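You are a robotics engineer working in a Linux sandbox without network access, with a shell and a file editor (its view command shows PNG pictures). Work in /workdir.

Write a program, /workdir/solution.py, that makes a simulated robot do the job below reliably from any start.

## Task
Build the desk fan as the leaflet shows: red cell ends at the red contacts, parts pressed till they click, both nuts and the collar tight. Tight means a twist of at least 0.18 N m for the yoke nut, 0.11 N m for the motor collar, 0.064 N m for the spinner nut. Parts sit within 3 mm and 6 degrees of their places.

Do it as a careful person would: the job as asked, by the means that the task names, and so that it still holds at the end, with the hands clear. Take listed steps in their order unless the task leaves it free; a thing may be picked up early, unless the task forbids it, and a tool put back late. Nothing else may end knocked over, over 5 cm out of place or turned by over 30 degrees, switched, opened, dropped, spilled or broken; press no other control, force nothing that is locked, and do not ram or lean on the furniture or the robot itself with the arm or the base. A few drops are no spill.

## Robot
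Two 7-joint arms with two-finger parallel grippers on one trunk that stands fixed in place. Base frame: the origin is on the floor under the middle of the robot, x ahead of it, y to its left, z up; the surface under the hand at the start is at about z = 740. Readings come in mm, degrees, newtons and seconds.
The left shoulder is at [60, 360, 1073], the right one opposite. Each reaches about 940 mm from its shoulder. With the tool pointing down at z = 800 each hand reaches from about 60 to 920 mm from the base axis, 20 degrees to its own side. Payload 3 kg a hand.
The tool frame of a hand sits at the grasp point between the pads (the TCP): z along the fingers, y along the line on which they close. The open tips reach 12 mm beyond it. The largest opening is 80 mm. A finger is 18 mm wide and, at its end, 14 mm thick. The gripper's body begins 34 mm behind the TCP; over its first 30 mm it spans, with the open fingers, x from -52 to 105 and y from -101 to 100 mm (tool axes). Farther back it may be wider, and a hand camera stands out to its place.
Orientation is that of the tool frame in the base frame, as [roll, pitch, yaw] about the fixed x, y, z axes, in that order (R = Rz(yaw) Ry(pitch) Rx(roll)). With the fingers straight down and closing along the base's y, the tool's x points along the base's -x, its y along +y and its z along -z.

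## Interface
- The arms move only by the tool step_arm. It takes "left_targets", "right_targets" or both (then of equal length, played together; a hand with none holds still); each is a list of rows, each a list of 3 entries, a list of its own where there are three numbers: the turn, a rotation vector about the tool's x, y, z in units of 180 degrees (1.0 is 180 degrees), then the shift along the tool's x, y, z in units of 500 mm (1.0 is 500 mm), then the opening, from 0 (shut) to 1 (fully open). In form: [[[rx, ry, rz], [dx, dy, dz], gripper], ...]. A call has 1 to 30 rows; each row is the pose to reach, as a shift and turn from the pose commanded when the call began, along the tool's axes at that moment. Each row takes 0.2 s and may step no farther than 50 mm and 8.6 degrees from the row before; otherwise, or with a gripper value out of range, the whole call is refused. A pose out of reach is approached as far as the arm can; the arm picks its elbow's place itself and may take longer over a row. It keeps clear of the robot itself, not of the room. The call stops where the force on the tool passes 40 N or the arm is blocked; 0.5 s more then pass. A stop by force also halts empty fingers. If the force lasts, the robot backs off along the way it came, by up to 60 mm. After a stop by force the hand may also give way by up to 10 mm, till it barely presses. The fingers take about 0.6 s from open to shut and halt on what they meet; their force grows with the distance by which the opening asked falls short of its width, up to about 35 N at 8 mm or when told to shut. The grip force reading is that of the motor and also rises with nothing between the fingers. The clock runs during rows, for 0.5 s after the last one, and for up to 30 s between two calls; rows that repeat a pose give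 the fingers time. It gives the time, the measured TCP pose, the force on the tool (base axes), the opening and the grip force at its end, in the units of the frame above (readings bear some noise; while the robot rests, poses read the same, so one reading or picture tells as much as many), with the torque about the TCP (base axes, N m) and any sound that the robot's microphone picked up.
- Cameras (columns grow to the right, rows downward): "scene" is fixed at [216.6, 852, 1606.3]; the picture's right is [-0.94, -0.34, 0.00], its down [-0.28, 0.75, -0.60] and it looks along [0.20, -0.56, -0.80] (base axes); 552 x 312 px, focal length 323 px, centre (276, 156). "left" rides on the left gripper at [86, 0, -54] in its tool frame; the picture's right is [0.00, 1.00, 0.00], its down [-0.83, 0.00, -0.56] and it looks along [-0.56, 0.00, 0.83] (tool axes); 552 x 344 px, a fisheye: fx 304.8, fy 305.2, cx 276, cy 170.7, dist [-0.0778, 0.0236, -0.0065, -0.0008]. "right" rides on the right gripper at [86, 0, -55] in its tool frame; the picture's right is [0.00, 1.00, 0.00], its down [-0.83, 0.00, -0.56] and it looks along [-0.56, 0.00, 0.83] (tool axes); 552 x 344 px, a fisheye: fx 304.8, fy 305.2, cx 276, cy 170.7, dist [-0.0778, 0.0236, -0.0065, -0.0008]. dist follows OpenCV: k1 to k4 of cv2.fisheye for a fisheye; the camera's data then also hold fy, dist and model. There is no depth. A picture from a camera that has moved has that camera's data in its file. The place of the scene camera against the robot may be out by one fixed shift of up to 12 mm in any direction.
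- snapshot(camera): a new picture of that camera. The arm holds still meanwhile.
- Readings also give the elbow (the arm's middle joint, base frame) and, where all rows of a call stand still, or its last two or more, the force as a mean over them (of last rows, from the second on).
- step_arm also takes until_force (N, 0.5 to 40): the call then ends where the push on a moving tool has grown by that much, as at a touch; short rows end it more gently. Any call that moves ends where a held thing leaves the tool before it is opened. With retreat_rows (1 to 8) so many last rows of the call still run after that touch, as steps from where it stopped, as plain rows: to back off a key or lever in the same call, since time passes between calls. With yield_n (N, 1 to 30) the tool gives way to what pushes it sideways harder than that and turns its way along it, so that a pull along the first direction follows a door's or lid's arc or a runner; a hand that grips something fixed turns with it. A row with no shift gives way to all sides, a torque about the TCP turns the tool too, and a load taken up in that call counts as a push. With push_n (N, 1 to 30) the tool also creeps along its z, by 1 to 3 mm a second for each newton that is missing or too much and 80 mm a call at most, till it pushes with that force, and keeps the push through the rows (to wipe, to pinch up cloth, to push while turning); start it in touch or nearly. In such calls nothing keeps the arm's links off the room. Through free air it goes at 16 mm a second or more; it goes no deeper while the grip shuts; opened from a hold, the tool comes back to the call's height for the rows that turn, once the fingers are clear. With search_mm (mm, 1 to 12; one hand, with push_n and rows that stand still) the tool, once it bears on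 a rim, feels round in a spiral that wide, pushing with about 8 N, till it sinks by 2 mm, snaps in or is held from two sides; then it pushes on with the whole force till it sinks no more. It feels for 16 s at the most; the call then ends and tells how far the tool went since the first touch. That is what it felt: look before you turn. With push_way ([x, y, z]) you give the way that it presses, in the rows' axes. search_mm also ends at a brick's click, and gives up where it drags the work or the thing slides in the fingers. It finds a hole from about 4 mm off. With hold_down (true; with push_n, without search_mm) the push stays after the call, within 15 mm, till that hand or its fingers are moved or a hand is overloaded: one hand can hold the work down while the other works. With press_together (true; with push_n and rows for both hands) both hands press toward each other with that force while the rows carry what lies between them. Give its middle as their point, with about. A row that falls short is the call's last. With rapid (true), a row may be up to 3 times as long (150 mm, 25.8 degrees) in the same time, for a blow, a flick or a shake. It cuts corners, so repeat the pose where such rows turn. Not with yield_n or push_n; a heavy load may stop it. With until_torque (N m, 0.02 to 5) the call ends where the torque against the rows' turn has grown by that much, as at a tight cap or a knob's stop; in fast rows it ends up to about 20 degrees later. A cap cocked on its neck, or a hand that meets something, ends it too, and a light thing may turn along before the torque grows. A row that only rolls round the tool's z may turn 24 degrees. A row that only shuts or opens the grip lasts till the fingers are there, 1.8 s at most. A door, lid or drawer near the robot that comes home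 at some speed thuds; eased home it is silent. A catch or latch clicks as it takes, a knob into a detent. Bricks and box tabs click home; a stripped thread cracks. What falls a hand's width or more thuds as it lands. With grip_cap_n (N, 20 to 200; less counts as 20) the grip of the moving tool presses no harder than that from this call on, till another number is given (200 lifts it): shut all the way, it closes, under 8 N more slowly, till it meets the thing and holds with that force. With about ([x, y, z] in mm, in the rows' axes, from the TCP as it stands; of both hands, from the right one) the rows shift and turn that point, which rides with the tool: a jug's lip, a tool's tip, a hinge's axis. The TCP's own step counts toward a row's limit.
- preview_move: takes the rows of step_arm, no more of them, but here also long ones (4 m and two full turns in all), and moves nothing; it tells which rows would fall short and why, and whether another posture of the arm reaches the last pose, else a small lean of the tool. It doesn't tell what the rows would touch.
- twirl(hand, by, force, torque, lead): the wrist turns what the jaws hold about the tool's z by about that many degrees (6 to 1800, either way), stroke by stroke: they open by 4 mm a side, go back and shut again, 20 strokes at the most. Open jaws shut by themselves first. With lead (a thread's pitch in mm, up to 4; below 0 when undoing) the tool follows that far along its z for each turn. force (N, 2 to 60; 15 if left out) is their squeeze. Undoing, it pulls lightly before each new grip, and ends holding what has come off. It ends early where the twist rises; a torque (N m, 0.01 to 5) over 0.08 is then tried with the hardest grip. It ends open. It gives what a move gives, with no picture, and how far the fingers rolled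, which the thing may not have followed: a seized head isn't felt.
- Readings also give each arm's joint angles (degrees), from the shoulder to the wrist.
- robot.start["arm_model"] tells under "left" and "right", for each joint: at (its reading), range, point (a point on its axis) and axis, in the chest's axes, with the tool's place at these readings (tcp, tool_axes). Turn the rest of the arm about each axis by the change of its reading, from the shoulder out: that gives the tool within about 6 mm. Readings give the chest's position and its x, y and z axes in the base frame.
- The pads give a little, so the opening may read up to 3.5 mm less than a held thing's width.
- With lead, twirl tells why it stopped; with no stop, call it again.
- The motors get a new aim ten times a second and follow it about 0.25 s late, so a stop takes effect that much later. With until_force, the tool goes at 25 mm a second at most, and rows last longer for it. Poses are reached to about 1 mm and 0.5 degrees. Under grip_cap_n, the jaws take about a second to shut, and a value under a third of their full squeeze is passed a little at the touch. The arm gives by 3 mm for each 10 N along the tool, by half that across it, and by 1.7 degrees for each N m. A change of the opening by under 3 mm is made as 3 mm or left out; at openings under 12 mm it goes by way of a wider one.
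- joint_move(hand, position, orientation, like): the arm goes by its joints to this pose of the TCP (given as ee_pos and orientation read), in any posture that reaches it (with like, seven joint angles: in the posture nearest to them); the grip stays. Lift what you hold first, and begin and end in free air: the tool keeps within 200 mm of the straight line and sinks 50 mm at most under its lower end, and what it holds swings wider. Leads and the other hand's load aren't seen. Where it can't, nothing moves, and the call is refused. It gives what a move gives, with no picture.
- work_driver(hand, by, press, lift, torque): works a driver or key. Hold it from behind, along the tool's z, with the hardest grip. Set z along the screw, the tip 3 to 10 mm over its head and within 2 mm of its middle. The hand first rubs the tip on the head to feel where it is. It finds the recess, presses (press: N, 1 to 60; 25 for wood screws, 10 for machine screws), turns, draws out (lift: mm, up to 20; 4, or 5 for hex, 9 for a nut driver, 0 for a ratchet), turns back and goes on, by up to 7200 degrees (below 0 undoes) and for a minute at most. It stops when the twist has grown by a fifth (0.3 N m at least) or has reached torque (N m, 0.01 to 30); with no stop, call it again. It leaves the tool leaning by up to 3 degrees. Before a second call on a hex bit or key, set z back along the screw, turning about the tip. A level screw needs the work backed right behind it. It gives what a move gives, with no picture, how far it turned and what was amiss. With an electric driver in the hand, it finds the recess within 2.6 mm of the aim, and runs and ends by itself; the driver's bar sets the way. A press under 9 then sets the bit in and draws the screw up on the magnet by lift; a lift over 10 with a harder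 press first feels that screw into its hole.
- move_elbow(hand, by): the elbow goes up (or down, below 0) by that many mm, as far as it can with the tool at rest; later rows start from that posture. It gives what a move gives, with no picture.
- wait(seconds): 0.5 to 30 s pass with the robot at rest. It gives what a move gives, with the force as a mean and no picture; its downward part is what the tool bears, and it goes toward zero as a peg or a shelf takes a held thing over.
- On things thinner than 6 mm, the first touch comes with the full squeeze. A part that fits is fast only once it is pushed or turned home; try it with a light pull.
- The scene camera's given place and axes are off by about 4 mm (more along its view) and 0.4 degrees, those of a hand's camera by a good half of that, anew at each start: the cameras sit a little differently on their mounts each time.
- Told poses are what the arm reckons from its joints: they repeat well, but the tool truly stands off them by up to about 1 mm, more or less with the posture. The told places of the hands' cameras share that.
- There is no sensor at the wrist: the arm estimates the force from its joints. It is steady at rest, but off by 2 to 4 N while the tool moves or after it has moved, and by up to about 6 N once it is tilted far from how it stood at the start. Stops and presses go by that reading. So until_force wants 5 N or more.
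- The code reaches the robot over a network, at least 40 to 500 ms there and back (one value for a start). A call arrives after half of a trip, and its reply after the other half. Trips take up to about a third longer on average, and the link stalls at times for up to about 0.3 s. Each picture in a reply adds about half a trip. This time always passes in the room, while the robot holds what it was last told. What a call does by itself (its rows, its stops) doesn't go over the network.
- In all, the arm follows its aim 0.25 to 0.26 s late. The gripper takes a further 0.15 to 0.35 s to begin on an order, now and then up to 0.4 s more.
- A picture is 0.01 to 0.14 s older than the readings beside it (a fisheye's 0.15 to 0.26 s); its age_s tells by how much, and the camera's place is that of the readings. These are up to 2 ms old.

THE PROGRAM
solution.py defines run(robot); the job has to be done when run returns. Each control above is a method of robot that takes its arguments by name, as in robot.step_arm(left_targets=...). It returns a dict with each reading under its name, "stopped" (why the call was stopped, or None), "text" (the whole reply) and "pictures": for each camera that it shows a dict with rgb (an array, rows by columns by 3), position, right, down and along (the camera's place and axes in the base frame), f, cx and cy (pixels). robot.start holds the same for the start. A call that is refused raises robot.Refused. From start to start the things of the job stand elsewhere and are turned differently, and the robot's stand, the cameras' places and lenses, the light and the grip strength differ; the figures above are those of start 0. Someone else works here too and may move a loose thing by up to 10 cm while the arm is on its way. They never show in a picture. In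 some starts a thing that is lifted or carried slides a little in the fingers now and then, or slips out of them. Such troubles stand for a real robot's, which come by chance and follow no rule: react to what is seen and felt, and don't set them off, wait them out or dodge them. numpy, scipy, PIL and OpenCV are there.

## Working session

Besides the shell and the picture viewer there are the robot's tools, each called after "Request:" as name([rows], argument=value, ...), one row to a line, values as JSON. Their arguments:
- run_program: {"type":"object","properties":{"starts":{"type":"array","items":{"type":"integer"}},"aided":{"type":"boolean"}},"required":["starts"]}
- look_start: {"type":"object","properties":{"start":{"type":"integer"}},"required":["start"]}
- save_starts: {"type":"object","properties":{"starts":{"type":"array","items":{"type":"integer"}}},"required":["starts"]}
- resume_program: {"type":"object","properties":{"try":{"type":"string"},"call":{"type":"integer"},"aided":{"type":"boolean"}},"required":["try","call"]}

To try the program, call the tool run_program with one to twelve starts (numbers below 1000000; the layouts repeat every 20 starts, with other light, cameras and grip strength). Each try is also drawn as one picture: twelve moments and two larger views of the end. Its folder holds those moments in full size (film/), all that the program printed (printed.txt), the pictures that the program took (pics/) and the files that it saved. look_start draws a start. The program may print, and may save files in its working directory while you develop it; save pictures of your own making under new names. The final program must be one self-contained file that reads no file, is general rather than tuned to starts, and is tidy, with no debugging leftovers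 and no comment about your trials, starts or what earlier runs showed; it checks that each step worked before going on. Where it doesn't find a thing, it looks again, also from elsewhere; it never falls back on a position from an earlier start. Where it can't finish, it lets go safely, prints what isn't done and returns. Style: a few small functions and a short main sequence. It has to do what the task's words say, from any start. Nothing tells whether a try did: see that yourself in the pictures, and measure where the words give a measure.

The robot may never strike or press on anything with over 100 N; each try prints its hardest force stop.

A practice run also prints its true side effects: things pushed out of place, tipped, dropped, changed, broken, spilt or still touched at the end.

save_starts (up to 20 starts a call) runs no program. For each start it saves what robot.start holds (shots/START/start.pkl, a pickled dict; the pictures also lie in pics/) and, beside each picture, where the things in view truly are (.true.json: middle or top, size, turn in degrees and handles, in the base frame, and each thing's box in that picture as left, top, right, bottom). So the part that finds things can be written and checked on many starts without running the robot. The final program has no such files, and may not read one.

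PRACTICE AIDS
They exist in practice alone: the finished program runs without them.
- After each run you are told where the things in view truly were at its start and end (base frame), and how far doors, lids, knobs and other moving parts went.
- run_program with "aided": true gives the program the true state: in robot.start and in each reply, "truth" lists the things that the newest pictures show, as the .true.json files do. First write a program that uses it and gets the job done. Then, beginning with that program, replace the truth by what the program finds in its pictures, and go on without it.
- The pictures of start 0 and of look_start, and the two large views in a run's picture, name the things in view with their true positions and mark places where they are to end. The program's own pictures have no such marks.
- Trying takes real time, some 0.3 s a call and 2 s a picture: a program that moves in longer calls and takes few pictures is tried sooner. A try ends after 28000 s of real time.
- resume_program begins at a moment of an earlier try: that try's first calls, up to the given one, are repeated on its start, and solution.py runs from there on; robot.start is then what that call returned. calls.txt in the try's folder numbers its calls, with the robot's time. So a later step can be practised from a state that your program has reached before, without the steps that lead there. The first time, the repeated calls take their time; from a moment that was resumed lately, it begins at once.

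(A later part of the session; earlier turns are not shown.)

```bash
cd /workdir && cat src/d_see.py src/e_parts.py
```

```text
# ---------------------------------------------------------------- pictures and shapes

MAT, TEAL, GREEN, BLUE, RED, YELLOW, ORANGE, CREAM, GREY, BLACK = (1 << k for k in range(10))
STEEL, NOT_MAT = CREAM | GREY | BLACK, 2 * BLACK - 1 - MAT


def name_paints(rgb):
    """The paint of each pixel, judged against the green mat."""
    red, green, blue = np.moveaxis(rgb + 1, -1, 0)
    greenish = (green > 1.25 * red) & (green > blue)
    mat = np.median(rgb[greenish], axis=0) + 1 if greenish.sum() > 2000 else np.array([50.0, 85.0, 78.0])
    greener, bluer = (green - red) / (mat[1] - mat[0]), (blue - green + mat[1] - mat[2]) / (mat[1] - mat[0])
    like = ((np.abs(greener - 1) < 0.4) & (np.abs(bluer) < 0.3)).astype(np.float32)
    greener *= (cv2.blur(like, (91, 91)) + 0.05) / (cv2.blur(like * greener, (91, 91)) + 0.05)
    warmth, hue = 1 - blue / red, (green - blue) / np.maximum(red - blue, 1)
    rules = {BLUE: (bluer > 0.5) & (blue > 1.3 * red), GREEN: (greener > 0.9) & (bluer < -0.55), TEAL: greener > 1.33, MAT: greener > 0.42,
             RED: (red > 1.25 * green) & (hue < 0.27), ORANGE: (warmth > 0.3) & (hue < 0.54), YELLOW: (warmth > 0.3) | (warmth > 0.15) & (hue > 0.9),
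             CREAM: green > 1.55 * mat[1], BLACK: green < 0.65 * mat[1]}
    return np.select(list(rules.values()), list(rules), GREY)


class View:
    """A picture of a hand's fisheye camera. load: the shape and pose of what the hand holds, if anything."""

    def __init__(self, picture, mount_error, load=()):
        self.rgb = picture["rgb"].astype(np.float32)
        self.smooth = cv2.GaussianBlur(self.rgb, (0, 0), 0.7)
        self.told = shift(*picture["position"])
        self.told[:3, :3] = Rotation.from_matrix(np.array([picture[k] for k in ("right", "down", "along")]).T).as_matrix()
        self.pose = self.told @ mount_error
        self.focal, self.centre = np.array([picture["f"], picture["fy"]]), np.array([picture["cx"], picture["cy"]]) - 0.5
        self.dist = picture["dist"]
        self.tool, self.width, self.load = picture["tool"], picture["width"], load

    @property
    def eye(self):
        return self.pose[:3, 3]

    def project(self, points):
        local = (points - self.eye) @ self.pose[:3, :3]
        off_axis = np.hypot(local[..., 0], local[..., 1]) + 1e-9
        angle = np.minimum(np.arctan2(off_axis, local[..., 2]), 1.3)
        bent = angle * np.polyval([*self.dist[::-1], 1], angle ** 2)
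        return self.centre + self.focal * local[..., :2] * (bent / off_axis)[..., None]

    def sees(self, points, margin=4):
        """Which points lie in the picture and not behind the fingers."""
        u, v = np.moveaxis(self.project(points), -1, 0)
        inside = (np.abs(u - 275.5) < 276 - margin) & (np.abs(v - 171.5) < 172 - margin) & (np.hypot(u - 276, v - 171) < 305)
        local, eye = apply(inv(self.tool), points), apply(inv(self.tool), self.eye)
        for solid in fingers(self.width) if np.any(inside & (v > 200)) else ():
            inside &= ~solid.hides(local, eye)
        return inside

    @cached_property
    def paint_map(self):
        return name_paints(self.smooth)

    def paints(self, points, offsets=None):
        """The paints seen at points; with offsets, for each of these small shifts along the table."""
        pixels = self.project(points)
        if offsets is not None:
            pixels = pixels + np.tensordot(offsets, [self.project(points + step) - pixels for step in np.eye(3)[:2]], 1)
        u, v = np.moveaxis(np.rint(pixels).astype(int), -1, 0)
        return self.paint_map[v.clip(0, 343), u.clip(0, 551)]

    def colours(self, pixels):
        flat = pixels.reshape(-1, 2).astype(np.float32)
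        grid = np.pad(flat, ((0, -len(flat) % 1000), (0, 0))).reshape(-1, 1000, 2)
        found = cv2.remap(self.smooth, grid, None, cv2.INTER_LINEAR, borderMode=cv2.BORDER_REPLICATE)
        return found.reshape(-1, 3)[:len(flat)].reshape(*pixels.shape[:-1], 3)


def spaced(low, high, step):
    return np.linspace(low, high, int(np.ceil((high - low) / step)) + 1)


def slab(start, way, low, high):
    """Where along rays a coordinate enters and leaves an interval."""
    way = np.where(np.abs(way) < 1e-9, 1e-9, way)
    a, b = (low - start) / way, (high - start) / way
    return np.minimum(a, b), np.maximum(a, b)


class Round:
    """A cylinder or tube along z. Its edges to look for: t(op), b(ottom), s(ides), i(nner top)."""

    def __init__(self, radius, bottom, top, edges="tbs", bore=0.0, at=(0.0, 0.0)):
        self.radius, self.bottom, self.top, self.edges, self.bore = radius, bottom, top, edges, bore
        self.at = np.array([*at, 0.0])

    def outline(self, eye):
        lines = []
        for mark, radius, z in (("t", self.radius, self.top), ("b", self.radius, self.bottom), ("i", self.bore, self.top)):
            if mark in self.edges or mark == "b" and "s" in self.edges and eye[2] < z:
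                a = np.linspace(0, 2 * np.pi, int(np.clip(radius * 4, 12, 140)), endpoint=False)
                ring = np.c_[np.cos(a), np.sin(a), 0 * a]
                lines.append((self.at + radius * ring + z * UP, np.cross(UP, ring)))
        if "s" in self.edges:
            x, y, _ = eye - self.at
            z = np.linspace(self.bottom, self.top, int((self.top - self.bottom) / 1.5) + 3)[1:-1, None]
            for side in (-1, 1) if np.hypot(x, y) > self.radius else ():
                a = np.arctan2(y, x) + side * np.arccos(self.radius / np.hypot(x, y))
                lines.append((self.at + self.radius * np.array([np.cos(a), np.sin(a), 0]) + z * UP, UP + 0 * z))
        return lines

    def hides(self, points, eye):
        start, way = points - self.at, eye - points

        def within(radius):
            a, b = (way[..., :2] ** 2).sum(-1) + 1e-9, (start[..., :2] * way[..., :2]).sum(-1)
            half = np.sqrt(np.maximum(b * b - a * ((start[..., :2] ** 2).sum(-1) - radius ** 2), 0))
            return (-b - half) / a, (-b + half) / a

        (enter, leave), (near, far) = slab(start[..., 2], way[..., 2], self.bottom + 0.1, self.top - 0.1), within(self.radius - 0.1)
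        enter, leave = np.maximum(np.maximum(enter, near), 0), np.minimum(np.minimum(leave, far), 1)
        near, far = within(self.bore + 0.1 if self.bore else 0)
        return (enter < leave) & ~((near <= enter) & (leave <= far))

    def distance(self, points):
        out = np.linalg.norm((points - self.at)[:, :2], axis=1)
        radial = np.maximum(out - self.radius, self.bore - out if self.bore else -np.inf)
        return np.maximum(radial, np.maximum(self.bottom - points[:, 2], points[:, 2] - self.top))

    def surface(self, step):
        rings = [(r, z) for r in spaced(self.bore, self.radius, step) for z in spaced(self.bottom, self.top, step)
                 if r in (self.bore, self.radius) or z in (self.bottom, self.top)]
        return self.at + [(r * np.cos(a), r * np.sin(a), z) for r, z in rings for a in spaced(0, 2 * np.pi, step / max(r, 1.5 * step))]


class Block:
    """A box. Its edges to look for: those along x, y and z; with t, those of the top alone."""

    def __init__(self, x, y, z, edges="xyz"):
        self.low, self.high = np.sort([x, y, z]).T.astype(float)
        self.edges = edges

    def outline(self, eye):
        lines = []
        for axis in (k for k in range(3) if "xyz"[k] in self.edges):
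            count = int(np.clip((self.high - self.low)[axis] / 1.5, 1, 30)) + 2
            for corner in range(4):
                points = np.tile(np.where(np.roll([0, corner & 1, corner >> 1], axis), self.high, self.low), (count - 2, 1))
                points[:, axis] = np.linspace(self.low[axis], self.high[axis], count)[1:-1]
                if "t" not in self.edges or axis == 2 or points[0, 2] == self.high[2]:
                    lines.append((points, np.eye(3)[axis] + 0 * points))
        return lines

    def hides(self, points, eye):
        enter, leave = slab(points, eye - points, self.low + 0.1, self.high - 0.1)
        return np.maximum(enter.max(-1), 0) < np.minimum(leave.min(-1), 1)

    def distance(self, points):
        return np.maximum(self.low - points, points - self.high).max(1)

    def surface(self, step):
        grid = np.stack(np.meshgrid(*(spaced(a, b, step) for a, b in zip(self.low, self.high))), -1).reshape(-1, 3)
        return grid[self.distance(grid) > -1e-6]


def fingers(width):
    """What the fingers hide from the camera, in the tool frame."""
    inner = width / 2
    return [Block(x, side * np.array(y), z) for side in (-1, 1) for x, y, z in (
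        ((-10, 10), (inner - 0.5, inner + 16), (-12, 13)), ((-12, 12), (inner + 3, inner + 30), (-40, -9)))]


def finger_edges(width):
    """The clear edges on the camera's side of the fingers, in the tool frame."""
    lines = ((8.1, -3.5), (8.1, 7.0)), ((12.95, -3.5), (12.95, 7.0)), ((9.3, 8.65), (11.8, 8.65))
    points, tangents = [], []
    for side in (-1, 1):
        for line in lines:
            a, b = (np.array([10.85, side * (width / 2 + y), z]) for y, z in line)
            points.append(np.linspace(a, b, 16))
            tangents.append(np.tile((b - a) / np.linalg.norm(b - a), (16, 1)))
    return np.vstack(points), np.vstack(tangents)


def shown(view, points, items):
    """Which points a view shows in spite of some shapes, given with their poses."""
    seen = view.sees(points)
    for shape, pose in [*items, *view.load]:
        local, eye = apply(inv(pose), points), apply(inv(pose), view.eye)
        for solid in shape:
            seen &= ~solid.hides(local, eye)
    return seen


def visible_edges(shape, pose, view, others=()):
    """Points on a shape's edges that the view shows, and their directions, in the shape's frame."""
    eye = apply(inv(pose), view.eye)
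    points, tangents = (np.vstack(column) for column in zip(*[line for solid in shape for line in solid.outline(eye)]))
    seen = shown(view, apply(pose, points), [(shape, pose), *others])
    return points[seen], tangents[seen]


def painted(paint, *solids):
    """Gives solids their paint, and some points at which to look for it."""
    for solid in solids:
        points = solid.surface(np.ptp(solid.surface(8), axis=0).max() / 13)
        solid.paint, solid.marks = paint, points[np.random.default_rng(0).permutation(len(points))[:150]]
    return list(solids)


def paint_share(items, views, others=(), offsets=None):
    """How far the solids in view show their paints."""
    solids = [(solid, pose) for shape, pose in items for solid in shape]
    points = np.vstack([apply(pose, solid.marks) for solid, pose in solids])
    owner = np.repeat(np.arange(len(solids)), [len(solid.marks) for solid, _ in solids])
    wanted, right, count = np.array([solid.paint for solid, _ in solids])[owner], 0, 0
    for view in views:
        seen = np.flatnonzero(shown(view, points, [*items, *others]))
        seen = seen[::1 + len(seen) // 400]
        owns = np.eye(len(solids), dtype=np.float32)[owner[seen]]
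        count += owns.sum(0)
        right += (view.paints(points[seen], offsets) & wanted[seen] > 0) @ owns
    return (np.sum(right / (count + 3), axis=-1) + 0.01) / (np.sum(count / (count + 3)) + 0.02)


def across(view, points, tangents):
    """The pixels of edge points, and the unit steps along and across their edges."""
    pixels = view.project(points)
    along = view.project(points + 0.1 * tangents) - pixels
    along /= np.linalg.norm(along, axis=-1, keepdims=True) + 1e-9
    return pixels, along, along[..., ::-1] * [1, -1]


def find_edges(view, points, tangents, reach):
    """For each edge point, how many pixels aside the picture has an edge, and how clear that one is."""
    pixels, along, normal = across(view, points, tangents)
    steps = np.arange(-reach - 1.5, reach + 1.6, 0.5)
    profile = sum(view.colours((pixels + k * along)[:, None] + steps[:, None] * normal[:, None]) for k in (-1, 0, 1)) / 3
    slope = np.linalg.norm(profile[:, 4:] - profile[:, :-4], axis=2) / 2
    peaks = np.where((slope[:, 1:-1] >= slope[:, :-2]) & (slope[:, 1:-1] > slope[:, 2:]), slope[:, 1:-1], 0)
    best = np.argmax(np.sqrt(peaks) * np.exp(-0.5 * (steps[3:-3] / reach) ** 2), axis=1)
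    left, top, right = (slope[np.arange(len(best)), best + k] for k in range(3))
    offset = steps[best + 3] + 0.25 * (left - right) / np.minimum(left - 2 * top + right, -1e-6)
    clear = np.clip((peaks.max(1) > 0) * (top - 1.5) / 8, 0, 1)
    return np.clip(offset, -reach - 1, reach + 1), clear, normal


def edge_equations(view, pose, points, tangents, reach, pivot):
    """A row for each edge point: its pixels' change with the pivot's six motions and the camera's six,
    then the change that the picture asks for, then its weight."""
    points = apply(pose, points)
    offset, clear, normal = find_edges(view, points, tangents @ pose[:3, :3].T, reach)
    pull = np.stack([((view.project(points + e) - view.project(points - e)) * normal).sum(1) for e in np.eye(3) / 2], 1)
    moved, seen_from = (np.c_[pull @ frame[:3, :3], np.radians(np.cross(points - frame[:3, 3], pull)) @ frame[:3, :3]]
                        for frame in (pivot, view.pose))
    return np.c_[moved, -seen_from, offset, clear]


def fit(items, views, freedom, others=(), pivot=None, reaches=(6, 4, 3, 2, 2), mount_freedom=0.0):
    """Moves shapes, given with their poses, as one body onto the edges in the views.

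    freedom: how far it may be off along and about the pivot's axes. With mount_freedom, the camera's place
    on the hand is found as well. Returns the motion and the share of the edges that are there."""
    pivot = shift(*items[0][1][:3, 3]) if pivot is None else pivot
    spread = np.maximum(np.r_[freedom, np.broadcast_to(mount_freedom, 6)], 1e-3)
    motion, total, share = np.eye(4), np.zeros(12), 0.5
    edges = [(view, pose, *visible_edges(shape, pose, view, [*items[:k], *items[k + 1:], *others]))
             for view in views for k, (shape, pose) in enumerate(items)]
    for reach in reaches:
        table = [edge_equations(view, motion @ pose, points, tangents, reach, motion @ pivot)
                 for view, pose, points, tangents in edges if len(points)]
        for view in views if np.any(mount_freedom) else ():
            table.append(edge_equations(view, view.tool, *finger_edges(view.width), reach, pivot) * (np.arange(14) >= 6))
        if not table:
            break
        table = np.vstack(table)
        rows, offsets, weights, step = table[:, :12], table[:, 12], table[:, 13], np.zeros(12)
        for scale in (reach, reach / 2, reach / 4, reach / 4):
            trust = weights / (1 + ((offsets - rows @ step) / scale) ** 2) ** 2
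            step = np.linalg.solve(rows.T @ (rows * trust[:, None]) + np.diag(spread ** -2.0),
                                   rows.T @ (trust * offsets) - total / spread ** 2)
        total += step
        share = (2 + np.sum((np.abs(offsets - rows @ step) < 1.0) * np.minimum(1, 3 * weights))) / (4 + len(weights))
        motion = motion @ pivot @ shift(*step[:3]) @ turn(*step[3:6]) @ inv(pivot)
        for view in views if np.any(mount_freedom) else ():
            view.pose = view.pose @ shift(*step[6:9]) @ turn(*step[9:])
    return motion, share


# ---------------------------------------------------------------- the parts (mm, z = 0 where they stand)

ANY_YAW, ALONG_Y, ALONG_X = tuple(range(0, 360, 15)), (0, 180), (90, 270)
SIDES, TILTS = (-1, 1), (0, 15, -15, 30, -30, 45)

# The twist that is tight, the thread's turns, the height of the grip for turning, and a push with which the
# foot holds well over that twist before it slips on the mat.
Thread = namedtuple("Thread", "twist turns grip push")
# For a part that can topple: the grip along x for tipping it, the rim that only one of its ends shows,
# the turns about x in which it can rest, and how many of these are likely without a fall.
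Side = namedtuple("Side", "point width rim tilts usual", defaults=(None, (0, 90, 180), 1))


class Part:
    """A part, and what the leaflet says about it.

    onto, seat: the part that takes it, and its pose in that part's frame. entry: how far above its seat it
    begins to engage. grips: point, width and tool yaws. spins: the turns about z that make no difference.
    press: the hardest push with which it is to be clicked home. short: the fingers leave it so far above its
    seat, to be pressed or screwed down from there. beds: the heights at which the axis of a rod may lie."""

    def __init__(self, name, shape, onto=None, seat=np.eye(4), entry=0.0, grips=(), spins=ANY_YAW,
                 press=0, short=0.0, thread=None, side=None, beds=(), grain=3.5):
        self.name, self.shape, self.onto, self.seat, self.entry = name, shape, onto, seat, entry
        self.grips, self.spins, self.press, self.short, self.thread = grips, spins, press, short, thread
        self.side, self.beds, self.tilts = side, beds, TILTS[:1] if thread else TILTS
        self.hangs = any(np.hypot(*point[:2]) > 40 for point, _, _ in grips)
        self.cloud = np.vstack([solid.surface(grain) for solid in shape])
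        self.pose, self.riders = None, []
        self.fast, self.tumbled, self.turned = False, False, 0.0

    @property
    def item(self):
        return self.shape, self.pose

    @property
    def home(self):
        return self.onto.pose @ self.seat

    def items(self, pose):
        """Its shape at a pose, with the shapes of all that is mounted on it."""
        return [(self.shape, pose)] + [(rider.shape, pose @ inv(self.pose) @ rider.pose) for rider in self.riders]

    def points(self):
        return np.vstack([apply(part.pose, part.cloud) for part in (self, *self.riders)])

    def move_to(self, pose):
        for rider in self.riders:
            rider.pose = pose @ inv(self.pose) @ rider.pose
        self.pose = pose

    def stage(self, pose):
        """0 where it stands, 1 on its side, 2 upside down."""
        return int(lean(pose) + 45) // 90 if self.side else 0

    def rested(self, pose):
        """The same pose, but just touching the table."""
        return raised(pose, TABLE - apply(pose, self.cloud)[:, 2].min())

    def attitudes(self):
        """The ways in which it may rest on the table, but for its place and yaw."""
        if self.beds:
            return [shift(z=TABLE + bed) @ turn(x=-90) for bed in self.beds]
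        tilts = self.side.tilts[:None if self.tumbled else self.side.usual] if self.side else (0,)
        return [self.rested(turn(x=tilt)) for tilt in tilts]

    def rests(self):
        """The ways in which it may rest on the table, in small steps of yaw."""
        step = 6 if self.cloud[:, 0].max() > 60 and self.spins != ANY_YAW else 15
        return [turn(z=yaw) @ attitude for attitude in self.attitudes()
                for yaw in range(0, 360 // len(self.spins) if abs(attitude[2, 2]) > 0.9 else 360, step)]

    def nearest_rest(self, pose):
        rests = [shift(*pose[:2, 3]) @ turn(z=heading(pose)) @ attitude for attitude in self.attitudes()]
        return min(rests, key=lambda rest: apart(rest, pose) + angle_between(rest, pose))

    def is_aloft(self):
        """Whether it lies on something else than the table."""
        rest = self.nearest_rest(self.pose)
        return apart(rest, self.pose) > 3.5 or angle_between(rest, self.pose) > 8

    def settle(self):
        if not self.is_aloft():
            self.move_to(self.nearest_rest(self.pose))


def make_parts():
    """The foot, then the other parts in the leaflet's order."""
    def ring(radius, z=0):
        return Round(radius, z, z, "t")

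    def contacts(y):
        return (Block((29 * s, 41.1 * s), (y - 0.7, y + 0.7), (4.2, 18.7)) for s in SIDES)

    foot = Part("foot", painted(CREAM, Round(68.1, 3.9, 10.8, "tb", 62.4), Round(65, 10.8, 13.8, "i", 62.4), Round(64, 0, 4.2, ""))
                + painted(STEEL, Round(8.85, 4.2, 37), Round(3.9, 37, 58, "s"), *contacts(-30.3))
                + painted(RED | ORANGE, *contacts(38.2)), grips=[((0, 0, 33), 17.7, ANY_YAW)], spins=(0,))
    board = Part("board", painted(GREY | CREAM, Block((13.1, 24.9), (-5.9, 5.9), (1.6, 11.7)), Round(2.4, 11.7, 26.5, "ts", at=(19, 0)))
                 + painted(GREY | BLACK, Block((-24.9, -13.1), (-5.9, 5.9), (1.6, 11.7)), Round(1.2, 11.7, 27.2, "s", at=(-19, 0)))
                 + painted(BLUE, Block((-27, 27), (-7.9, 7.9), (0, 1.6))),
                 foot, shift(0, -44.1, 9.2), 6, [((0, 0, 18), 50, ALONG_X)], (0,), press=30,
                 side=Side((0, 0, 13), 53.6, None, (0, 101, -101), 3))
    cells = [Part("cell", painted(GREEN, Round(9.2, -32.4, 21.5)) + painted(RED, Round(9.2, 21.5, 32.4)),
                  foot, shift(35 * s, 4, 14.7) @ turn(x=-90), 7, [((0, -13, 0), 65, ALONG_Y)], (0,),
                  press=30, short=5, beds=(13.5, 9.2)) for s in SIDES]
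    weight = Part("weight", painted(STEEL, Round(18.55, 0, 18, "tbsi", 9.3)), foot, shift(z=4.6), 53,
                  [((0, 0, 22), 36.8, ANY_YAW)], side=Side((0, 0, 15), 36.8, None, (0, 90)))
    cover = Part("cover", painted(CREAM, Round(68.1, 0, 14.9, "tb"), Block((-13.15, 13.15), (-13.15, 13.15), (14.9, 27.8), "xyt"))
                 + painted(STEEL | MAT, Round(9.9, 14.9, 27.81, "t"))
                 + painted(BLACK | GREY | MAT, *(Round(4.1, 16.2, 16.5, "t", at=(19 * s, -44.05)) for s in SIDES)),
                 foot, shift(z=11.9), 32, [((0, 0, 30.2), 27.5, ALONG_X + ALONG_Y)], (0,), press=30)
    button = Part("button", painted(TEAL, Round(6.5, 0, 7.3, "ts"), Round(5.2, 7.3, 9, "t")), board, shift(-19, 0, 21.7), 6.5,
                  [((0, 0, 13.5), 13, ANY_YAW)], press=18, side=Side((0, 5.5, 8), 13, ring(2.1)))
    knob = Part("knob", painted(YELLOW, Round(10.4, 0, 10.2, "ts"), Round(9.4, 10.2, 12.1, "t")), board, shift(19, 0, 21.3), 6.5,
                [((0, 0, 14), 21, ANY_YAW)], press=30, side=Side((0, 3, 11), 21, ring(3.9)))
    yoke = Part("yoke", painted(TEAL, *(solid for s in SIDES for solid in (
        Block((-21.2, 21.2), (14.3 * s, 21.2 * s), (0, 10.7)), Block((14.3 * s, 21.2 * s), (-14.3, 14.3), (0, 10.7), "y"),
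        Block((21.2 * s, 78 * s), (-12.2, 12.2), (0, 10.7), "x"), Block((78 * s, 86 * s), (-12, 12), (0, 73.4)),
        *(Block((78 * s, 86 * s), (5.3 * t, 12 * t), (73.4, 95.3)) for t in SIDES)))),
        cover, shift(z=17), 14, [((82 * s, 0, 68), 24.2, (90 - 90 * s,)) for s in SIDES], (0, 180),
        side=Side((82, 0, 60), 8, None, (0, 96)))
    nut = Part("yoke nut", painted(STEEL, Round(20, 0, 14.7, "tb"), Round(18.3, 14.7, 17.2, "t")), foot, shift(z=41.6), 10,
               [((0, 0, 15), 40, ANY_YAW)], short=7, thread=Thread(0.18, 6, 21, 12), side=Side((0, 0, 14), 40, ring(4.1)))
    drum = Part("drum", painted(CREAM | GREY, Round(70.1, 14.8, 69, "tbi", 67.7), Round(20.6, 0, 21.5, "ti", 16.65), Round(62, 0, 10, ""),
                                *(Block((70.1 * s, 86.3 * s), (-5.2, 5.2), (38.8, 49.2)) for s in SIDES)),
                yoke, shift(z=36), 24, [((0, 69 * s, 62), 2.5, ALONG_Y) for s in SIDES], (0, 180), press=30)
    caps = [Part("cap", painted(STEEL, Block((-15.5, 15.5), (-7.2, 7.2), (0, 12.9)), Block((-15.1, 15.1), (-6.9, 6.9), (12.9, 21))),
                 yoke, shift(82 * s, 0, 85.5) @ turn(z=90), 14, [((0, 0, 18), 31, ALONG_X)], (0, 180), press=18,
                 side=Side((0, 0, 16), 31, Block((-12.2, 12.2), (-4.2, 4.2), (0, 0), "xy"), usual=2)) for s in SIDES]
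    motor = Part("motor", painted(STEEL, Round(15.9, 0, 25.4), Round(15.91, 8.3, 20.3, "tb"), Round(2.9, 31.4, 64, "s"))
                 + painted(YELLOW | ORANGE, Round(8, 25.4, 31.4)), drum, shift(z=3.5), 15.5,
                 [((0, 0, 31.2), 32, ANY_YAW)], press=30, short=3, side=Side((0, 0, 17), 32, None, (0, 90), 2))
    collar = Part("collar", painted(STEEL, Round(25.45, 0, 18.9, "tb", 9.3), Round(24.65, 18.9, 19.8, "ti", 9.3)), drum, shift(z=14), 5,
                  [((0, 0, 21.5), 51, ANY_YAW)], short=4.2, thread=Thread(0.11, 3, 25.5, 7), side=Side((0, 0, 14), 51, ring(22)))
    rotor = Part("rotor", painted(TEAL, Round(16.2, 0, 22.4, "ti", 3.2)) + painted(TEAL | MAT, Round(60, 2, 15, "", 16.2)),
                 motor, shift(z=34), 31, [((0, 0, 29), 33.3, ANY_YAW)])
    spinner = Part("spinner nut", painted(ORANGE, Round(11.5, 0, 9.2, "ts"), Round(9.9, 9.2, 11, "t")), motor, shift(z=58), 2.5,
                   [((0, 0, 13.5), 23, ANY_YAW)], short=6, thread=Thread(0.064, 6, 16, 6), side=Side((0, 3, 11), 23, ring(3.2)))
    guard = Part("guard", painted(CREAM, Round(70.1, 4, 7.4, "t", 63.8), Round(66, 0, 8.7, "i", 63.8), Round(20.95, 8, 20.7, "ti", 13.6))
                 + painted(STEEL | MAT, Round(63.8, 0, 7.4, "")), drum, shift(z=65), 6, [((0, 0, 27), 41.6, ANY_YAW)], press=30)
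    badge = Part("badge", painted(YELLOW, Round(12.9, 0, 8.2, "ts"), Round(11.05, 8.2, 10.9, "t")),
                 guard, shift(z=17), 6, [((0, 0, 15.5), 25, ANY_YAW)], press=30, short=4, side=Side((0, 2, 10), 25, ring(10.9, 10.9)))
    return [foot, board, *cells, weight, cover, button, knob, yoke, nut, drum, *caps, motor, collar, rotor, spinner, guard, badge]


def make_fixtures():
    """The leaflet's stand and the cells' tray."""
    return [Part("leaflet", painted(STEEL, Block((0, 1), (-210, 210), (0, 297)), Block((1, 110), (-208, 208), (70, 250), "")), grain=12),
            Part("tray", painted(STEEL, Block((-42, 42), (-24, 24), (0, 9), "")))]


CAMERA, GAZE = np.array([86.0, 0.0, -54.5]), np.array([-0.563, 0.0, 0.827])
HAND_BODY = [Block((-20, 20), (-102, 102), (-68, -34.5), ""), Block((-30, 30), (-104, 104), (-125, -68), ""),
             Block((-46, 46), (-46, 46), (-170, -100), ""),
             Block((-55, -27), (-20, 20), (-100, -43.5), ""), Block((20, 100), (-20, 20), (-102, -66), ""),
             Block((72, 99), (-20, 20), (-66, -47), ""), Block((72, 109), (-20, 20), (-85, -56), "")]


def finger_shape(opening):
    inner = opening / 2
    return [Block((-x, x), (s * inner, s * (inner + y)), z, "") for s in SIDES for x, y, z in (
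        (9, 14.5, (2, 12)), (10, 19, (-10, 2)), (11, 27, (-35, -10)))]


WIDE_HAND = HAND_BODY + [Block((-9, 9), (-60, 60), (-35, 12), "")]
```

```bash
cd /workdir && cat src/ea_find.py src/f_bench.py
```

```text
# ---------------------------------------------------------------- finding things

class Plan:
    """The table from above, in squares of 2 mm, as some views agree on it."""

    def __init__(self, views):
        self.views, self.area = views, True
        self.grid = np.stack(np.meshgrid(np.arange(130, 960, 2.0), np.arange(-490, 840, 2.0), TABLE + 6), -1)[:, :, 0]
        points = self.grid.reshape(-1, 3)
        self.paints, self.weights = np.zeros((2, len(views), len(points)), np.float32)
        for view, paints, weights in zip(views, self.paints, self.weights):
            slant = np.linalg.norm(points[:, :2] - view.eye[:2], axis=1) / (view.eye[2] - TABLE)
            near = np.flatnonzero(slant < 1.3)
            near = near[view.sees(points[near])]
            paints[near], weights[near] = view.paints(points[near]), np.exp(-(slant[near] / 0.6) ** 2)
        self.paints, self.weights = self.paints.astype(np.int16), self.weights / (self.weights.sum(0) + 1e-9)

    def bound(self, leaflet):
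        """Leaves out what is beyond the mat or behind the leaflet."""
        labels, _ = ndimage.label(ndimage.binary_opening(self.share(MAT) > 0.6, iterations=3))
        mat = cv2.findNonZero(np.uint8(labels == 1 + np.bincount(labels.ravel())[1:].argmax()))
        x, y, _ = np.moveaxis(apply(turn(z=-heading(leaflet)), self.grid - leaflet[:3, 3]), -1, 0)
        mat = cv2.fillConvexPoly(np.zeros(x.shape, np.uint8), cv2.convexHull(mat), 1)
        return ndimage.binary_erosion(mat, iterations=4) & ((x < -6) | (np.abs(y) > 220))

    def share(self, paint):
        return (self.weights * (self.paints & paint > 0)).sum(0).reshape(self.grid.shape[:2])

    def patches(self, paint):
        """The points of each patch of a paint, without the faint rim that tall things cast."""
        paint, level = (paint | STEEL, 0.65) if paint & STEEL else (paint, 0.3)
        share = self.share(paint)
        labels, _ = ndimage.label(ndimage.binary_closing((share > level) & self.area, iterations=2))
        for k, box in enumerate(ndimage.find_objects(labels)):
            inside = np.where(labels[box] == k + 1, share[box], 0)
            if np.count_nonzero(inside) >= 6 and ndimage.binary_erosion(inside, np.ones((2, 2))).any():
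                yield self.grid[box][inside > 0.7 * inside.max()]

    def best_views(self, point, radius, count=3):
        """The views that show a round place best."""
        ring = point + Round(radius, 0, 0).surface(radius / 2)
        merit = [view.sees(ring).mean() ** 3 / np.linalg.norm(view.eye - point) ** 2 for view in self.views]
        return [self.views[k] for k in np.argsort(merit)[::-1][:count] if merit[k] > 0.3 * max(merit)]


def span(points):
    """The middle and the diameter of the circle round some points, seen from above."""
    middle, radius = cv2.minEnclosingCircle(cv2.convexHull(points[:, :2].astype(np.float32)))
    return np.array(middle), 2 * radius


def judge(items, views, turns):
    """Fits shapes onto each view from a rough start. Returns how like them the thing is, and their motion."""
    scores, motions = [], []
    for view in views:
        motion, edges = fit(items, [view], (6, 6, 0, 0, 0, 6 * turns), reaches=(8, 5, 3, 2))
        scores.append(edges * paint_share([(shape, motion @ pose) for shape, pose in items], [view]))
        motions.append(motion)
    return np.mean(scores), motions[np.argmax(scores)]


def likeliest(part, poses, views, reach, count=8):
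    """Slides a part round each of the poses. Returns the few at which it shows its paints best."""
    offsets = np.stack(np.meshgrid(*[spaced(-reach, reach, max(1.5, reach / 10))] * 2), -1)
    shares = [cv2.GaussianBlur(paint_share(part.items(pose), views, offsets=offsets), (3, 3), 0.6) for pose in poses if views]
    order = np.argsort([-share.max() for share in shares])[:count]
    return [shift(*offsets.reshape(-1, 2)[shares[k].argmax()]) @ poses[k] for k in order if shares[k].max() > 0.15]


def recognise(part, plan, last_seen):
    """How like the part each fitting patch is, and each place where it was last seen, with its pose there."""
    for pose in last_seen:
        middle, size = span(apply(pose, part.cloud))
        views = plan.best_views(np.r_[middle, TABLE], size / 2 + 5)
        if views:
            score, motion = judge(part.items(pose), views, len(part.rests()) > 1)
            yield score, motion @ pose
    first = part.shape[0].paint
    for paint, key in ((first, np.vstack([solid.marks for solid in part.shape[:2] if solid.paint == first])), (NOT_MAT, part.cloud)):
        rests = [(rest, *span(apply(rest, key))) for rest in part.rests()]
        for middle, size in map(span, plan.patches(paint)):
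            starts = [shift(*(middle - at)) @ rest for rest, at, expected in rests if 0.7 * expected - 5 < size < 1.3 * expected + 8]
            views = plan.best_views(np.r_[middle, TABLE], size / 2 + 5)
            starts = likeliest(part, starts, views[:2], 42 if part.cloud[:, 2].max() > 66 else 6)
            tried = [(*judge(part.items(start), views[:1], len(rests) > 1), start) for start in starts]
            if tried:
                _, motion, start = max(tried, key=lambda entry: entry[0])
                score, last = judge(part.items(motion @ start), views, len(rests) > 1)
                yield score, last @ motion @ start


def identify(parts, plan):
    """Shares out the patches among parts. Returns the pose of each part that is found."""
    places, entries = [], {}
    for part in {part.name: part for part in parts}.values():
        last_seen = [twin.pose for twin in parts if twin.name == part.name and twin.pose is not None]
        for score, pose in recognise(part, plan, last_seen):
            middle = span(apply(pose, part.cloud))[0]
            if not any(np.linalg.norm(middle - place) < 22 for place in places):
                places.append(middle)
            key = part.name, np.linalg.norm(middle - np.array(places), axis=1).argmin()
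            entries[key] = max(entries.get(key, (0, None)), (score, pose), key=lambda entry: entry[0])
    scores = np.array([[entries.get((part.name, k), [0])[0] for k in range(len(places))] for part in parts])
    return {parts[n]: entries[parts[n].name, k][1] for n, k in zip(*linear_sum_assignment(scores, maximize=True)) if scores[n, k] > 0.22}


def find_leaflet(plan):
    """The leaflet's pose, by the straight edge on which it stands."""
    bare, best = plan.share(MAT).astype(np.float32), (-np.inf, None)
    for yaw in np.arange(-30, 31, 1.5):
        x, y, _ = np.moveaxis(apply(turn(z=-yaw), np.stack(np.meshgrid(*[np.arange(-240, 241, 2)] * 2, 0), -1)[:, :, 0]), -1, 0)
        inside, before = (x > 0) & (x < 16) & (np.abs(y) < 210), (x > -16) & (x < 16) & (np.abs(y) < 226)
        match = cv2.filter2D(1 - 2 * bare, -1, np.float32(2.0 * inside - before), borderType=cv2.BORDER_CONSTANT)
        match[:, plan.grid[0, :, 0] < 450] = match[:, plan.grid[0, :, 0] > 930] = 0
        best = max(best, (match.max(), shift(*plan.grid.reshape(-1, 3)[match.argmax(), :2], TABLE) @ turn(z=yaw)), key=lambda entry: entry[0])
    return best[1] @ turn(y=30)


# ---------------------------------------------------------------- what is where, and what the hands can do

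# A part's pose before it is taken, the tool's pose and the width there, the part's pose when let go and at rest.
Move = namedtuple("Move", "cost hand source pick width goal result home")
GAP = 5.0


class Bench:
    """The table as far as it is known."""

    def __init__(self, robot):
        self.left, self.right = self.hands = Hand(robot, "left"), Hand(robot, "right")
        self.parts = make_parts()
        self.foot = self.parts[0]
        self.leaflet, self.tray = self.fixtures = make_fixtures()
        self.spots, self.parked = None, set()
        self.surveys = self.setbacks = 0

    def named(self, *names):
        return [part for name in names for part in self.parts if part.name == name]

    def things(self, but=()):
        held = [hand.held for hand in self.hands]
        return [part for part in self.parts + self.fixtures if part.pose is not None and part not in (*but, *held)]

    def cloud(self, but=()):
        return np.vstack([np.zeros((1, 3))] + [apply(part.pose, part.cloud) for part in self.things(but)])

    def travel(self, hand, goal, opening=None):
        """Takes a hand to the goal, no higher than needed. The other one gets out of the way first."""
        self.park(self.right if hand is self.left else self.left)
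        self.parked.discard(hand)
        self.lead(hand, goal, opening)

    def park(self, hand):
        if hand not in self.parked:
            self.lead(hand, shift(*hand.chain.shoulder[:2], 1100) @ turn(z=55 if hand is self.left else -55) @ shift(400) @ DOWN)
            self.parked.add(hand)

    def lead(self, hand, goal, opening=None):
        """Leads a hand along a free route; by its joints where there is none or the arm falls short."""
        if apart(hand.aim, hand.pose) > 2.5:
            hand.aim = hand.pose
        legs = self.free_route(hand, goal) if hand.held or abs(hand.joints[2]) < 50 else None
        if legs:
            check(hand.play(sum(legs, []) + [goal] * 2, opening), "the arm was stopped on its way")
        if not legs or not hand.is_at(goal):
            hand.swing(goal)
            check(hand.play(between(hand.aim, goal) + [goal] * 2, opening) and hand.is_at(goal), "the arm did not get there")

    def free_route(self, hand, goal):
        cloud, floor = self.cloud(), max(hand.aim[2, 3], goal[2, 3])
        if apart(hand.aim, goal) > 80:
            hanging = max((tool[2, 3] - apply(tool @ hand.hold, hand.held.cloud)[:, 2].min()
                           for tool in (hand.aim, goal) if hand.held), default=0)
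            floor = max(floor, TABLE + 60 + max(15, hanging))
        for height in np.arange(floor, 1200, 30):
            legs = hand.chain.route(hand.joints, hand.aim, goal, height)
            if legs and all(room(WIDE_HAND, tool, cloud) > 18 and (not hand.held or room(hand.held.shape, tool @ hand.hold, cloud) > 18)
                            for tool in legs[1]):
                return legs
        return None

    # ---- planning

    def foot_is_handy(self):
        """Whether the foot stands clear of the leaflet, and where the left hand can work on it from straight above."""
        middle = self.foot.pose[:2, 3]
        clear = np.linalg.norm(self.leaflet.points()[:, :2] - middle, axis=1).min()
        return clear > 100 and 380 < np.linalg.norm(middle - self.left.chain.shoulder[:2]) < 750

    def can_stand(self, hand, tool, opening, cloud):
        """Whether a hand can come down to a tool pose without touching anything."""
        if too_low(tool) > 0.2:
            return False
        joints = hand.chain.posture(tool)
        if hand.chain.slack(joints) < 5 or hand.chain.slack(hand.chain.solve(raised(tool, 70), joints)) < 3:
            return False
        return arm_room(hand.chain, joints, cloud) > 10 and comes_down(tool, opening, cloud)

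    def moves(self, hand, part, picks, goals, home=False):
        """The ways for a hand to take a part by one of the picks to one of the goals (cost, pose let go, pose at rest)."""
        others = self.cloud([part])
        around = np.vstack([others, apply(picks[0][1], part.cloud)])
        holds = np.array([inv(source) @ tool for _, source, tool, _ in picks])
        places = np.array([goal for _, goal, _ in goals]).reshape(-1, 4, 4) @ holds[:, None]
        drops = too_low(places)
        chance = np.random.default_rng(self.setbacks).uniform(0, 15 * self.setbacks, len(picks))
        costs = np.add.outer(chance + [cost + hand.chain.strain(tool) for cost, _, tool, _ in picks], [goal[0] for goal in goals]) + 30 * drops ** 2
        can_pick, tried = {}, set()
        for k, n in zip(*np.unravel_index(np.argsort(costs, axis=None, kind="stable"), costs.shape)):
            _, source, pick, width = picks[k]
            if k not in can_pick:
                can_pick[k] = self.can_stand(hand, pick, width + 2 * GAP, around)
            if can_pick[k] and drops[k, n] < 8:
                place = raised(places[k, n], drops[k, n])
                key = (np.round(place, 2) + 0.0).tobytes()
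                if key not in tried and self.can_stand(hand, place, width + 4, others) and can_carry(hand.chain, pick, place):
                    yield Move(costs[k, n] + hand.chain.strain(place), hand, source, pick, width, *goals[n][1:], home)
                tried.add(key)

    def free_spots(self, part, near, avoid, count=8):
        """Bare places on the table that the left hand reaches well, far from the poses to avoid."""
        grid = self.spots
        for pose in avoid:
            grid = grid[np.linalg.norm(grid - pose[:2, 3], axis=1) > 200]
        out = np.linalg.norm(grid - self.left.chain.shoulder[:2], axis=1)
        cloud, radius = self.cloud([part]), np.linalg.norm(part.cloud[:, :2], axis=1).max()
        gap = cKDTree(cloud[:, :2]).query(grid)[0] - radius
        cost = np.linalg.norm(grid - near[:2, 3], axis=1) / 3 + np.abs(out - 560) / 2 - 2 * np.minimum(gap, 70)
        spots = []
        for k in np.argsort(cost):
            if gap[k] > 22 and 400 < out[k] < 740 and all(np.linalg.norm(grid[k] - spot) > 65 for spot in spots):
                spots.append(grid[k])
        return spots[:count]

    def put_downs(self, part, pose, tip=False, avoid=()):
        """The handiest moves that set a part on a free spot, as it lies or tipped by a quarter turn toward standing."""
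        rest = part.nearest_rest(pose)
        rest = part.rested(turn(z=-heading(rest)) @ shift(*-rest[:3, 3]) @ rest)
        leaning = [(0, rest)]
        if tip:
            tilt, way = (0, np.sign(rest[2, 1])) if part.stage(pose) == 1 else (part.side.tilts[1], 1)
            rest = part.rested(turn(x=tilt))
            leaning = [(20 * left, part.rested(turn(x=tilt + way * left))) for left in (6, 12, 18, 24)]
        spots = [(15 * rank + abs(yaw) / 10, shift(*spot) @ turn(z=heading(pose) + yaw))
                 for rank, spot in enumerate(self.free_spots(part, pose, avoid)) for yaw in range(-180, 180, 30)]
        goals = [(far + awkward, spot @ attitude, spot @ rest) for far, spot in spots for awkward, attitude in leaning]
        picks = list(grips(part, pose, TILTS, rough=not tip))
        for hand in self.hands:
            yield from handiest(self.moves(hand, part, picks, goals))

    def onward(self, part, pose):
        """The handiest moves that bring a part on: to its seat if it stands, else toward standing."""
        if part.stage(pose):
            return self.put_downs(part, pose, tip=True)
        homes = [raised(part.home, part.short) @ turn(z=spin) for spin in part.spins]
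        return handiest(self.moves(self.left, part, list(grips(part, pose, part.tilts)), [(0, home, home) for home in homes], home=True))

    def has_room_at_seat(self, part):
        cloud = self.cloud([part])
        return any(self.can_stand(self.left, tool, width + 4, cloud) for _, _, tool, width in grips(part, raised(part.home, part.short), part.tilts))

    def plan(self, part):
        """The next move for a part: one that brings it to its seat, or after which it can be brought on."""
        for moves in ([] if part.is_aloft() else self.onward(part, part.pose), self.put_downs(part, part.pose)):
            for move in moves:
                if move.home or any(self.onward(part, move.result)):
                    return move
        return None


def handiest(moves):
    return sorted(islice(moves, 14), key=lambda move: move.cost)


def can_carry(chain, pick, place):
    return chain.route(chain.posture(pick), pick, place, max(pick[2, 3], place[2, 3]) + 90) is not None


def rough_grips(part, pose):
    """Grips across the middle of a lying part at any yaw. They do to carry it, though it may turn in them."""
    points = apply(pose, part.cloud)
    for yaw in ANY_YAW:
        frame = shift(*points.mean(0)) @ turn(z=heading(pose) + yaw)
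        x, y, _ = apply(inv(frame), points).T
        low, high = y[np.abs(x) < 10].min(), y[np.abs(x) < 10].max()
        if high - low < 68:
            yield 150 + 4 * abs(wrap(yaw, 90)), apply(inv(pose) @ frame, (0, (low + high) / 2, 0)), high - low, (yaw,)


def grips(part, pose, tilts, rough=False):
    """Each way to grip a part: its cost, the part's pose or one that looks the same, the tool's pose, the width."""
    stage = part.stage(pose)
    choices = [(0, *grip) for grip in ([(part.side.point, part.side.width, ALONG_X)] if stage else part.grips)]
    if rough and not part.hangs and (stage == 1 or part.beds):
        choices += rough_grips(part, pose)
    sources = [pose @ turn(z=spin) for spin in (part.spins[::2] if stage == 2 else (0,))]
    for source, tilt, (cost, point, width, yaws) in product(sources, tilts, choices):
        corner = 12 * np.cos(np.radians(tilt)) + 9 * abs(np.sin(np.radians(tilt)))
        for yaw in yaws:
            tool = shift(*apply(source, point)) @ turn(z=heading(source) + yaw) @ turn(y=tilt) @ DOWN
            yield cost + 3 * abs(tilt), source, raised(tool, max(corner - 12, TABLE + 1.5 + corner - tool[2, 3])), width


def room(shape, pose, cloud):
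    """How far a shape keeps from a cloud of points."""
    local = apply(inv(pose), cloud[(np.abs(cloud - pose[:3, 3]).max(1) < 180) & (cloud[:, 2] > pose[2, 3] - 80)])
    return min(solid.distance(local).min(initial=100.0) for solid in shape)


def comes_down(tool, opening, cloud):
    """Whether a hand on its way straight down to a pose misses all points of a cloud."""
    body = cloud[(np.abs(cloud[:, :2] - tool[:2, 3]).max(1) < 190) & (cloud[:, 2] > TABLE + table_room(tool, HAND_BODY) - 3)]
    tips = cloud[(np.abs(cloud[:, :2] - tool[:2, 3]).max(1) < 45 + opening / 2) & (cloud[:, 2] > tool[2, 3] - 18)]
    for points, boxes, margin in ((tips, finger_shape(opening), 0.6), (body, HAND_BODY, 2.0)):
        for box in boxes:
            enter, leave = slab(apply(inv(tool), points), -tool[2, :3], box.low - margin, box.high + margin)
            if np.any(np.maximum(enter.max(1), 0) < leave.min(1)):
                return False
    return True


def table_room(tools, boxes):
    corners = np.array([(box.low, box.high) for box in boxes])
    return tools[..., 2, 3] - TABLE + (corners * tools[..., None, None, 2, :3]).min(-2).sum(-1).min(-1)


def too_low(tools):
    """By how much tool poses have to be raised to keep the hand off the table."""
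    return np.maximum(0, np.maximum(1.2 - table_room(tools, WIDE_HAND), 2.7 - table_room(tools, HAND_BODY)))


def arm_room(chain, joints, cloud):
    """How far the wrist and the forearm keep from the table, the other arm and a cloud of points."""
    tool, points, _ = chain.forward(joints)
    spine = np.vstack([np.linspace(points[3], points[5], 7), apply(tool, (0, 0, -195))])
    other_arm = np.linalg.norm(spine[:, :2] - chain.shoulder[:2] * [1, -1], axis=1).min() - 160
    return min(spine[:, 2].min() - TABLE, other_arm, cKDTree(spine).query(cloud[::8])[0].min(initial=200.0)) - 70
```

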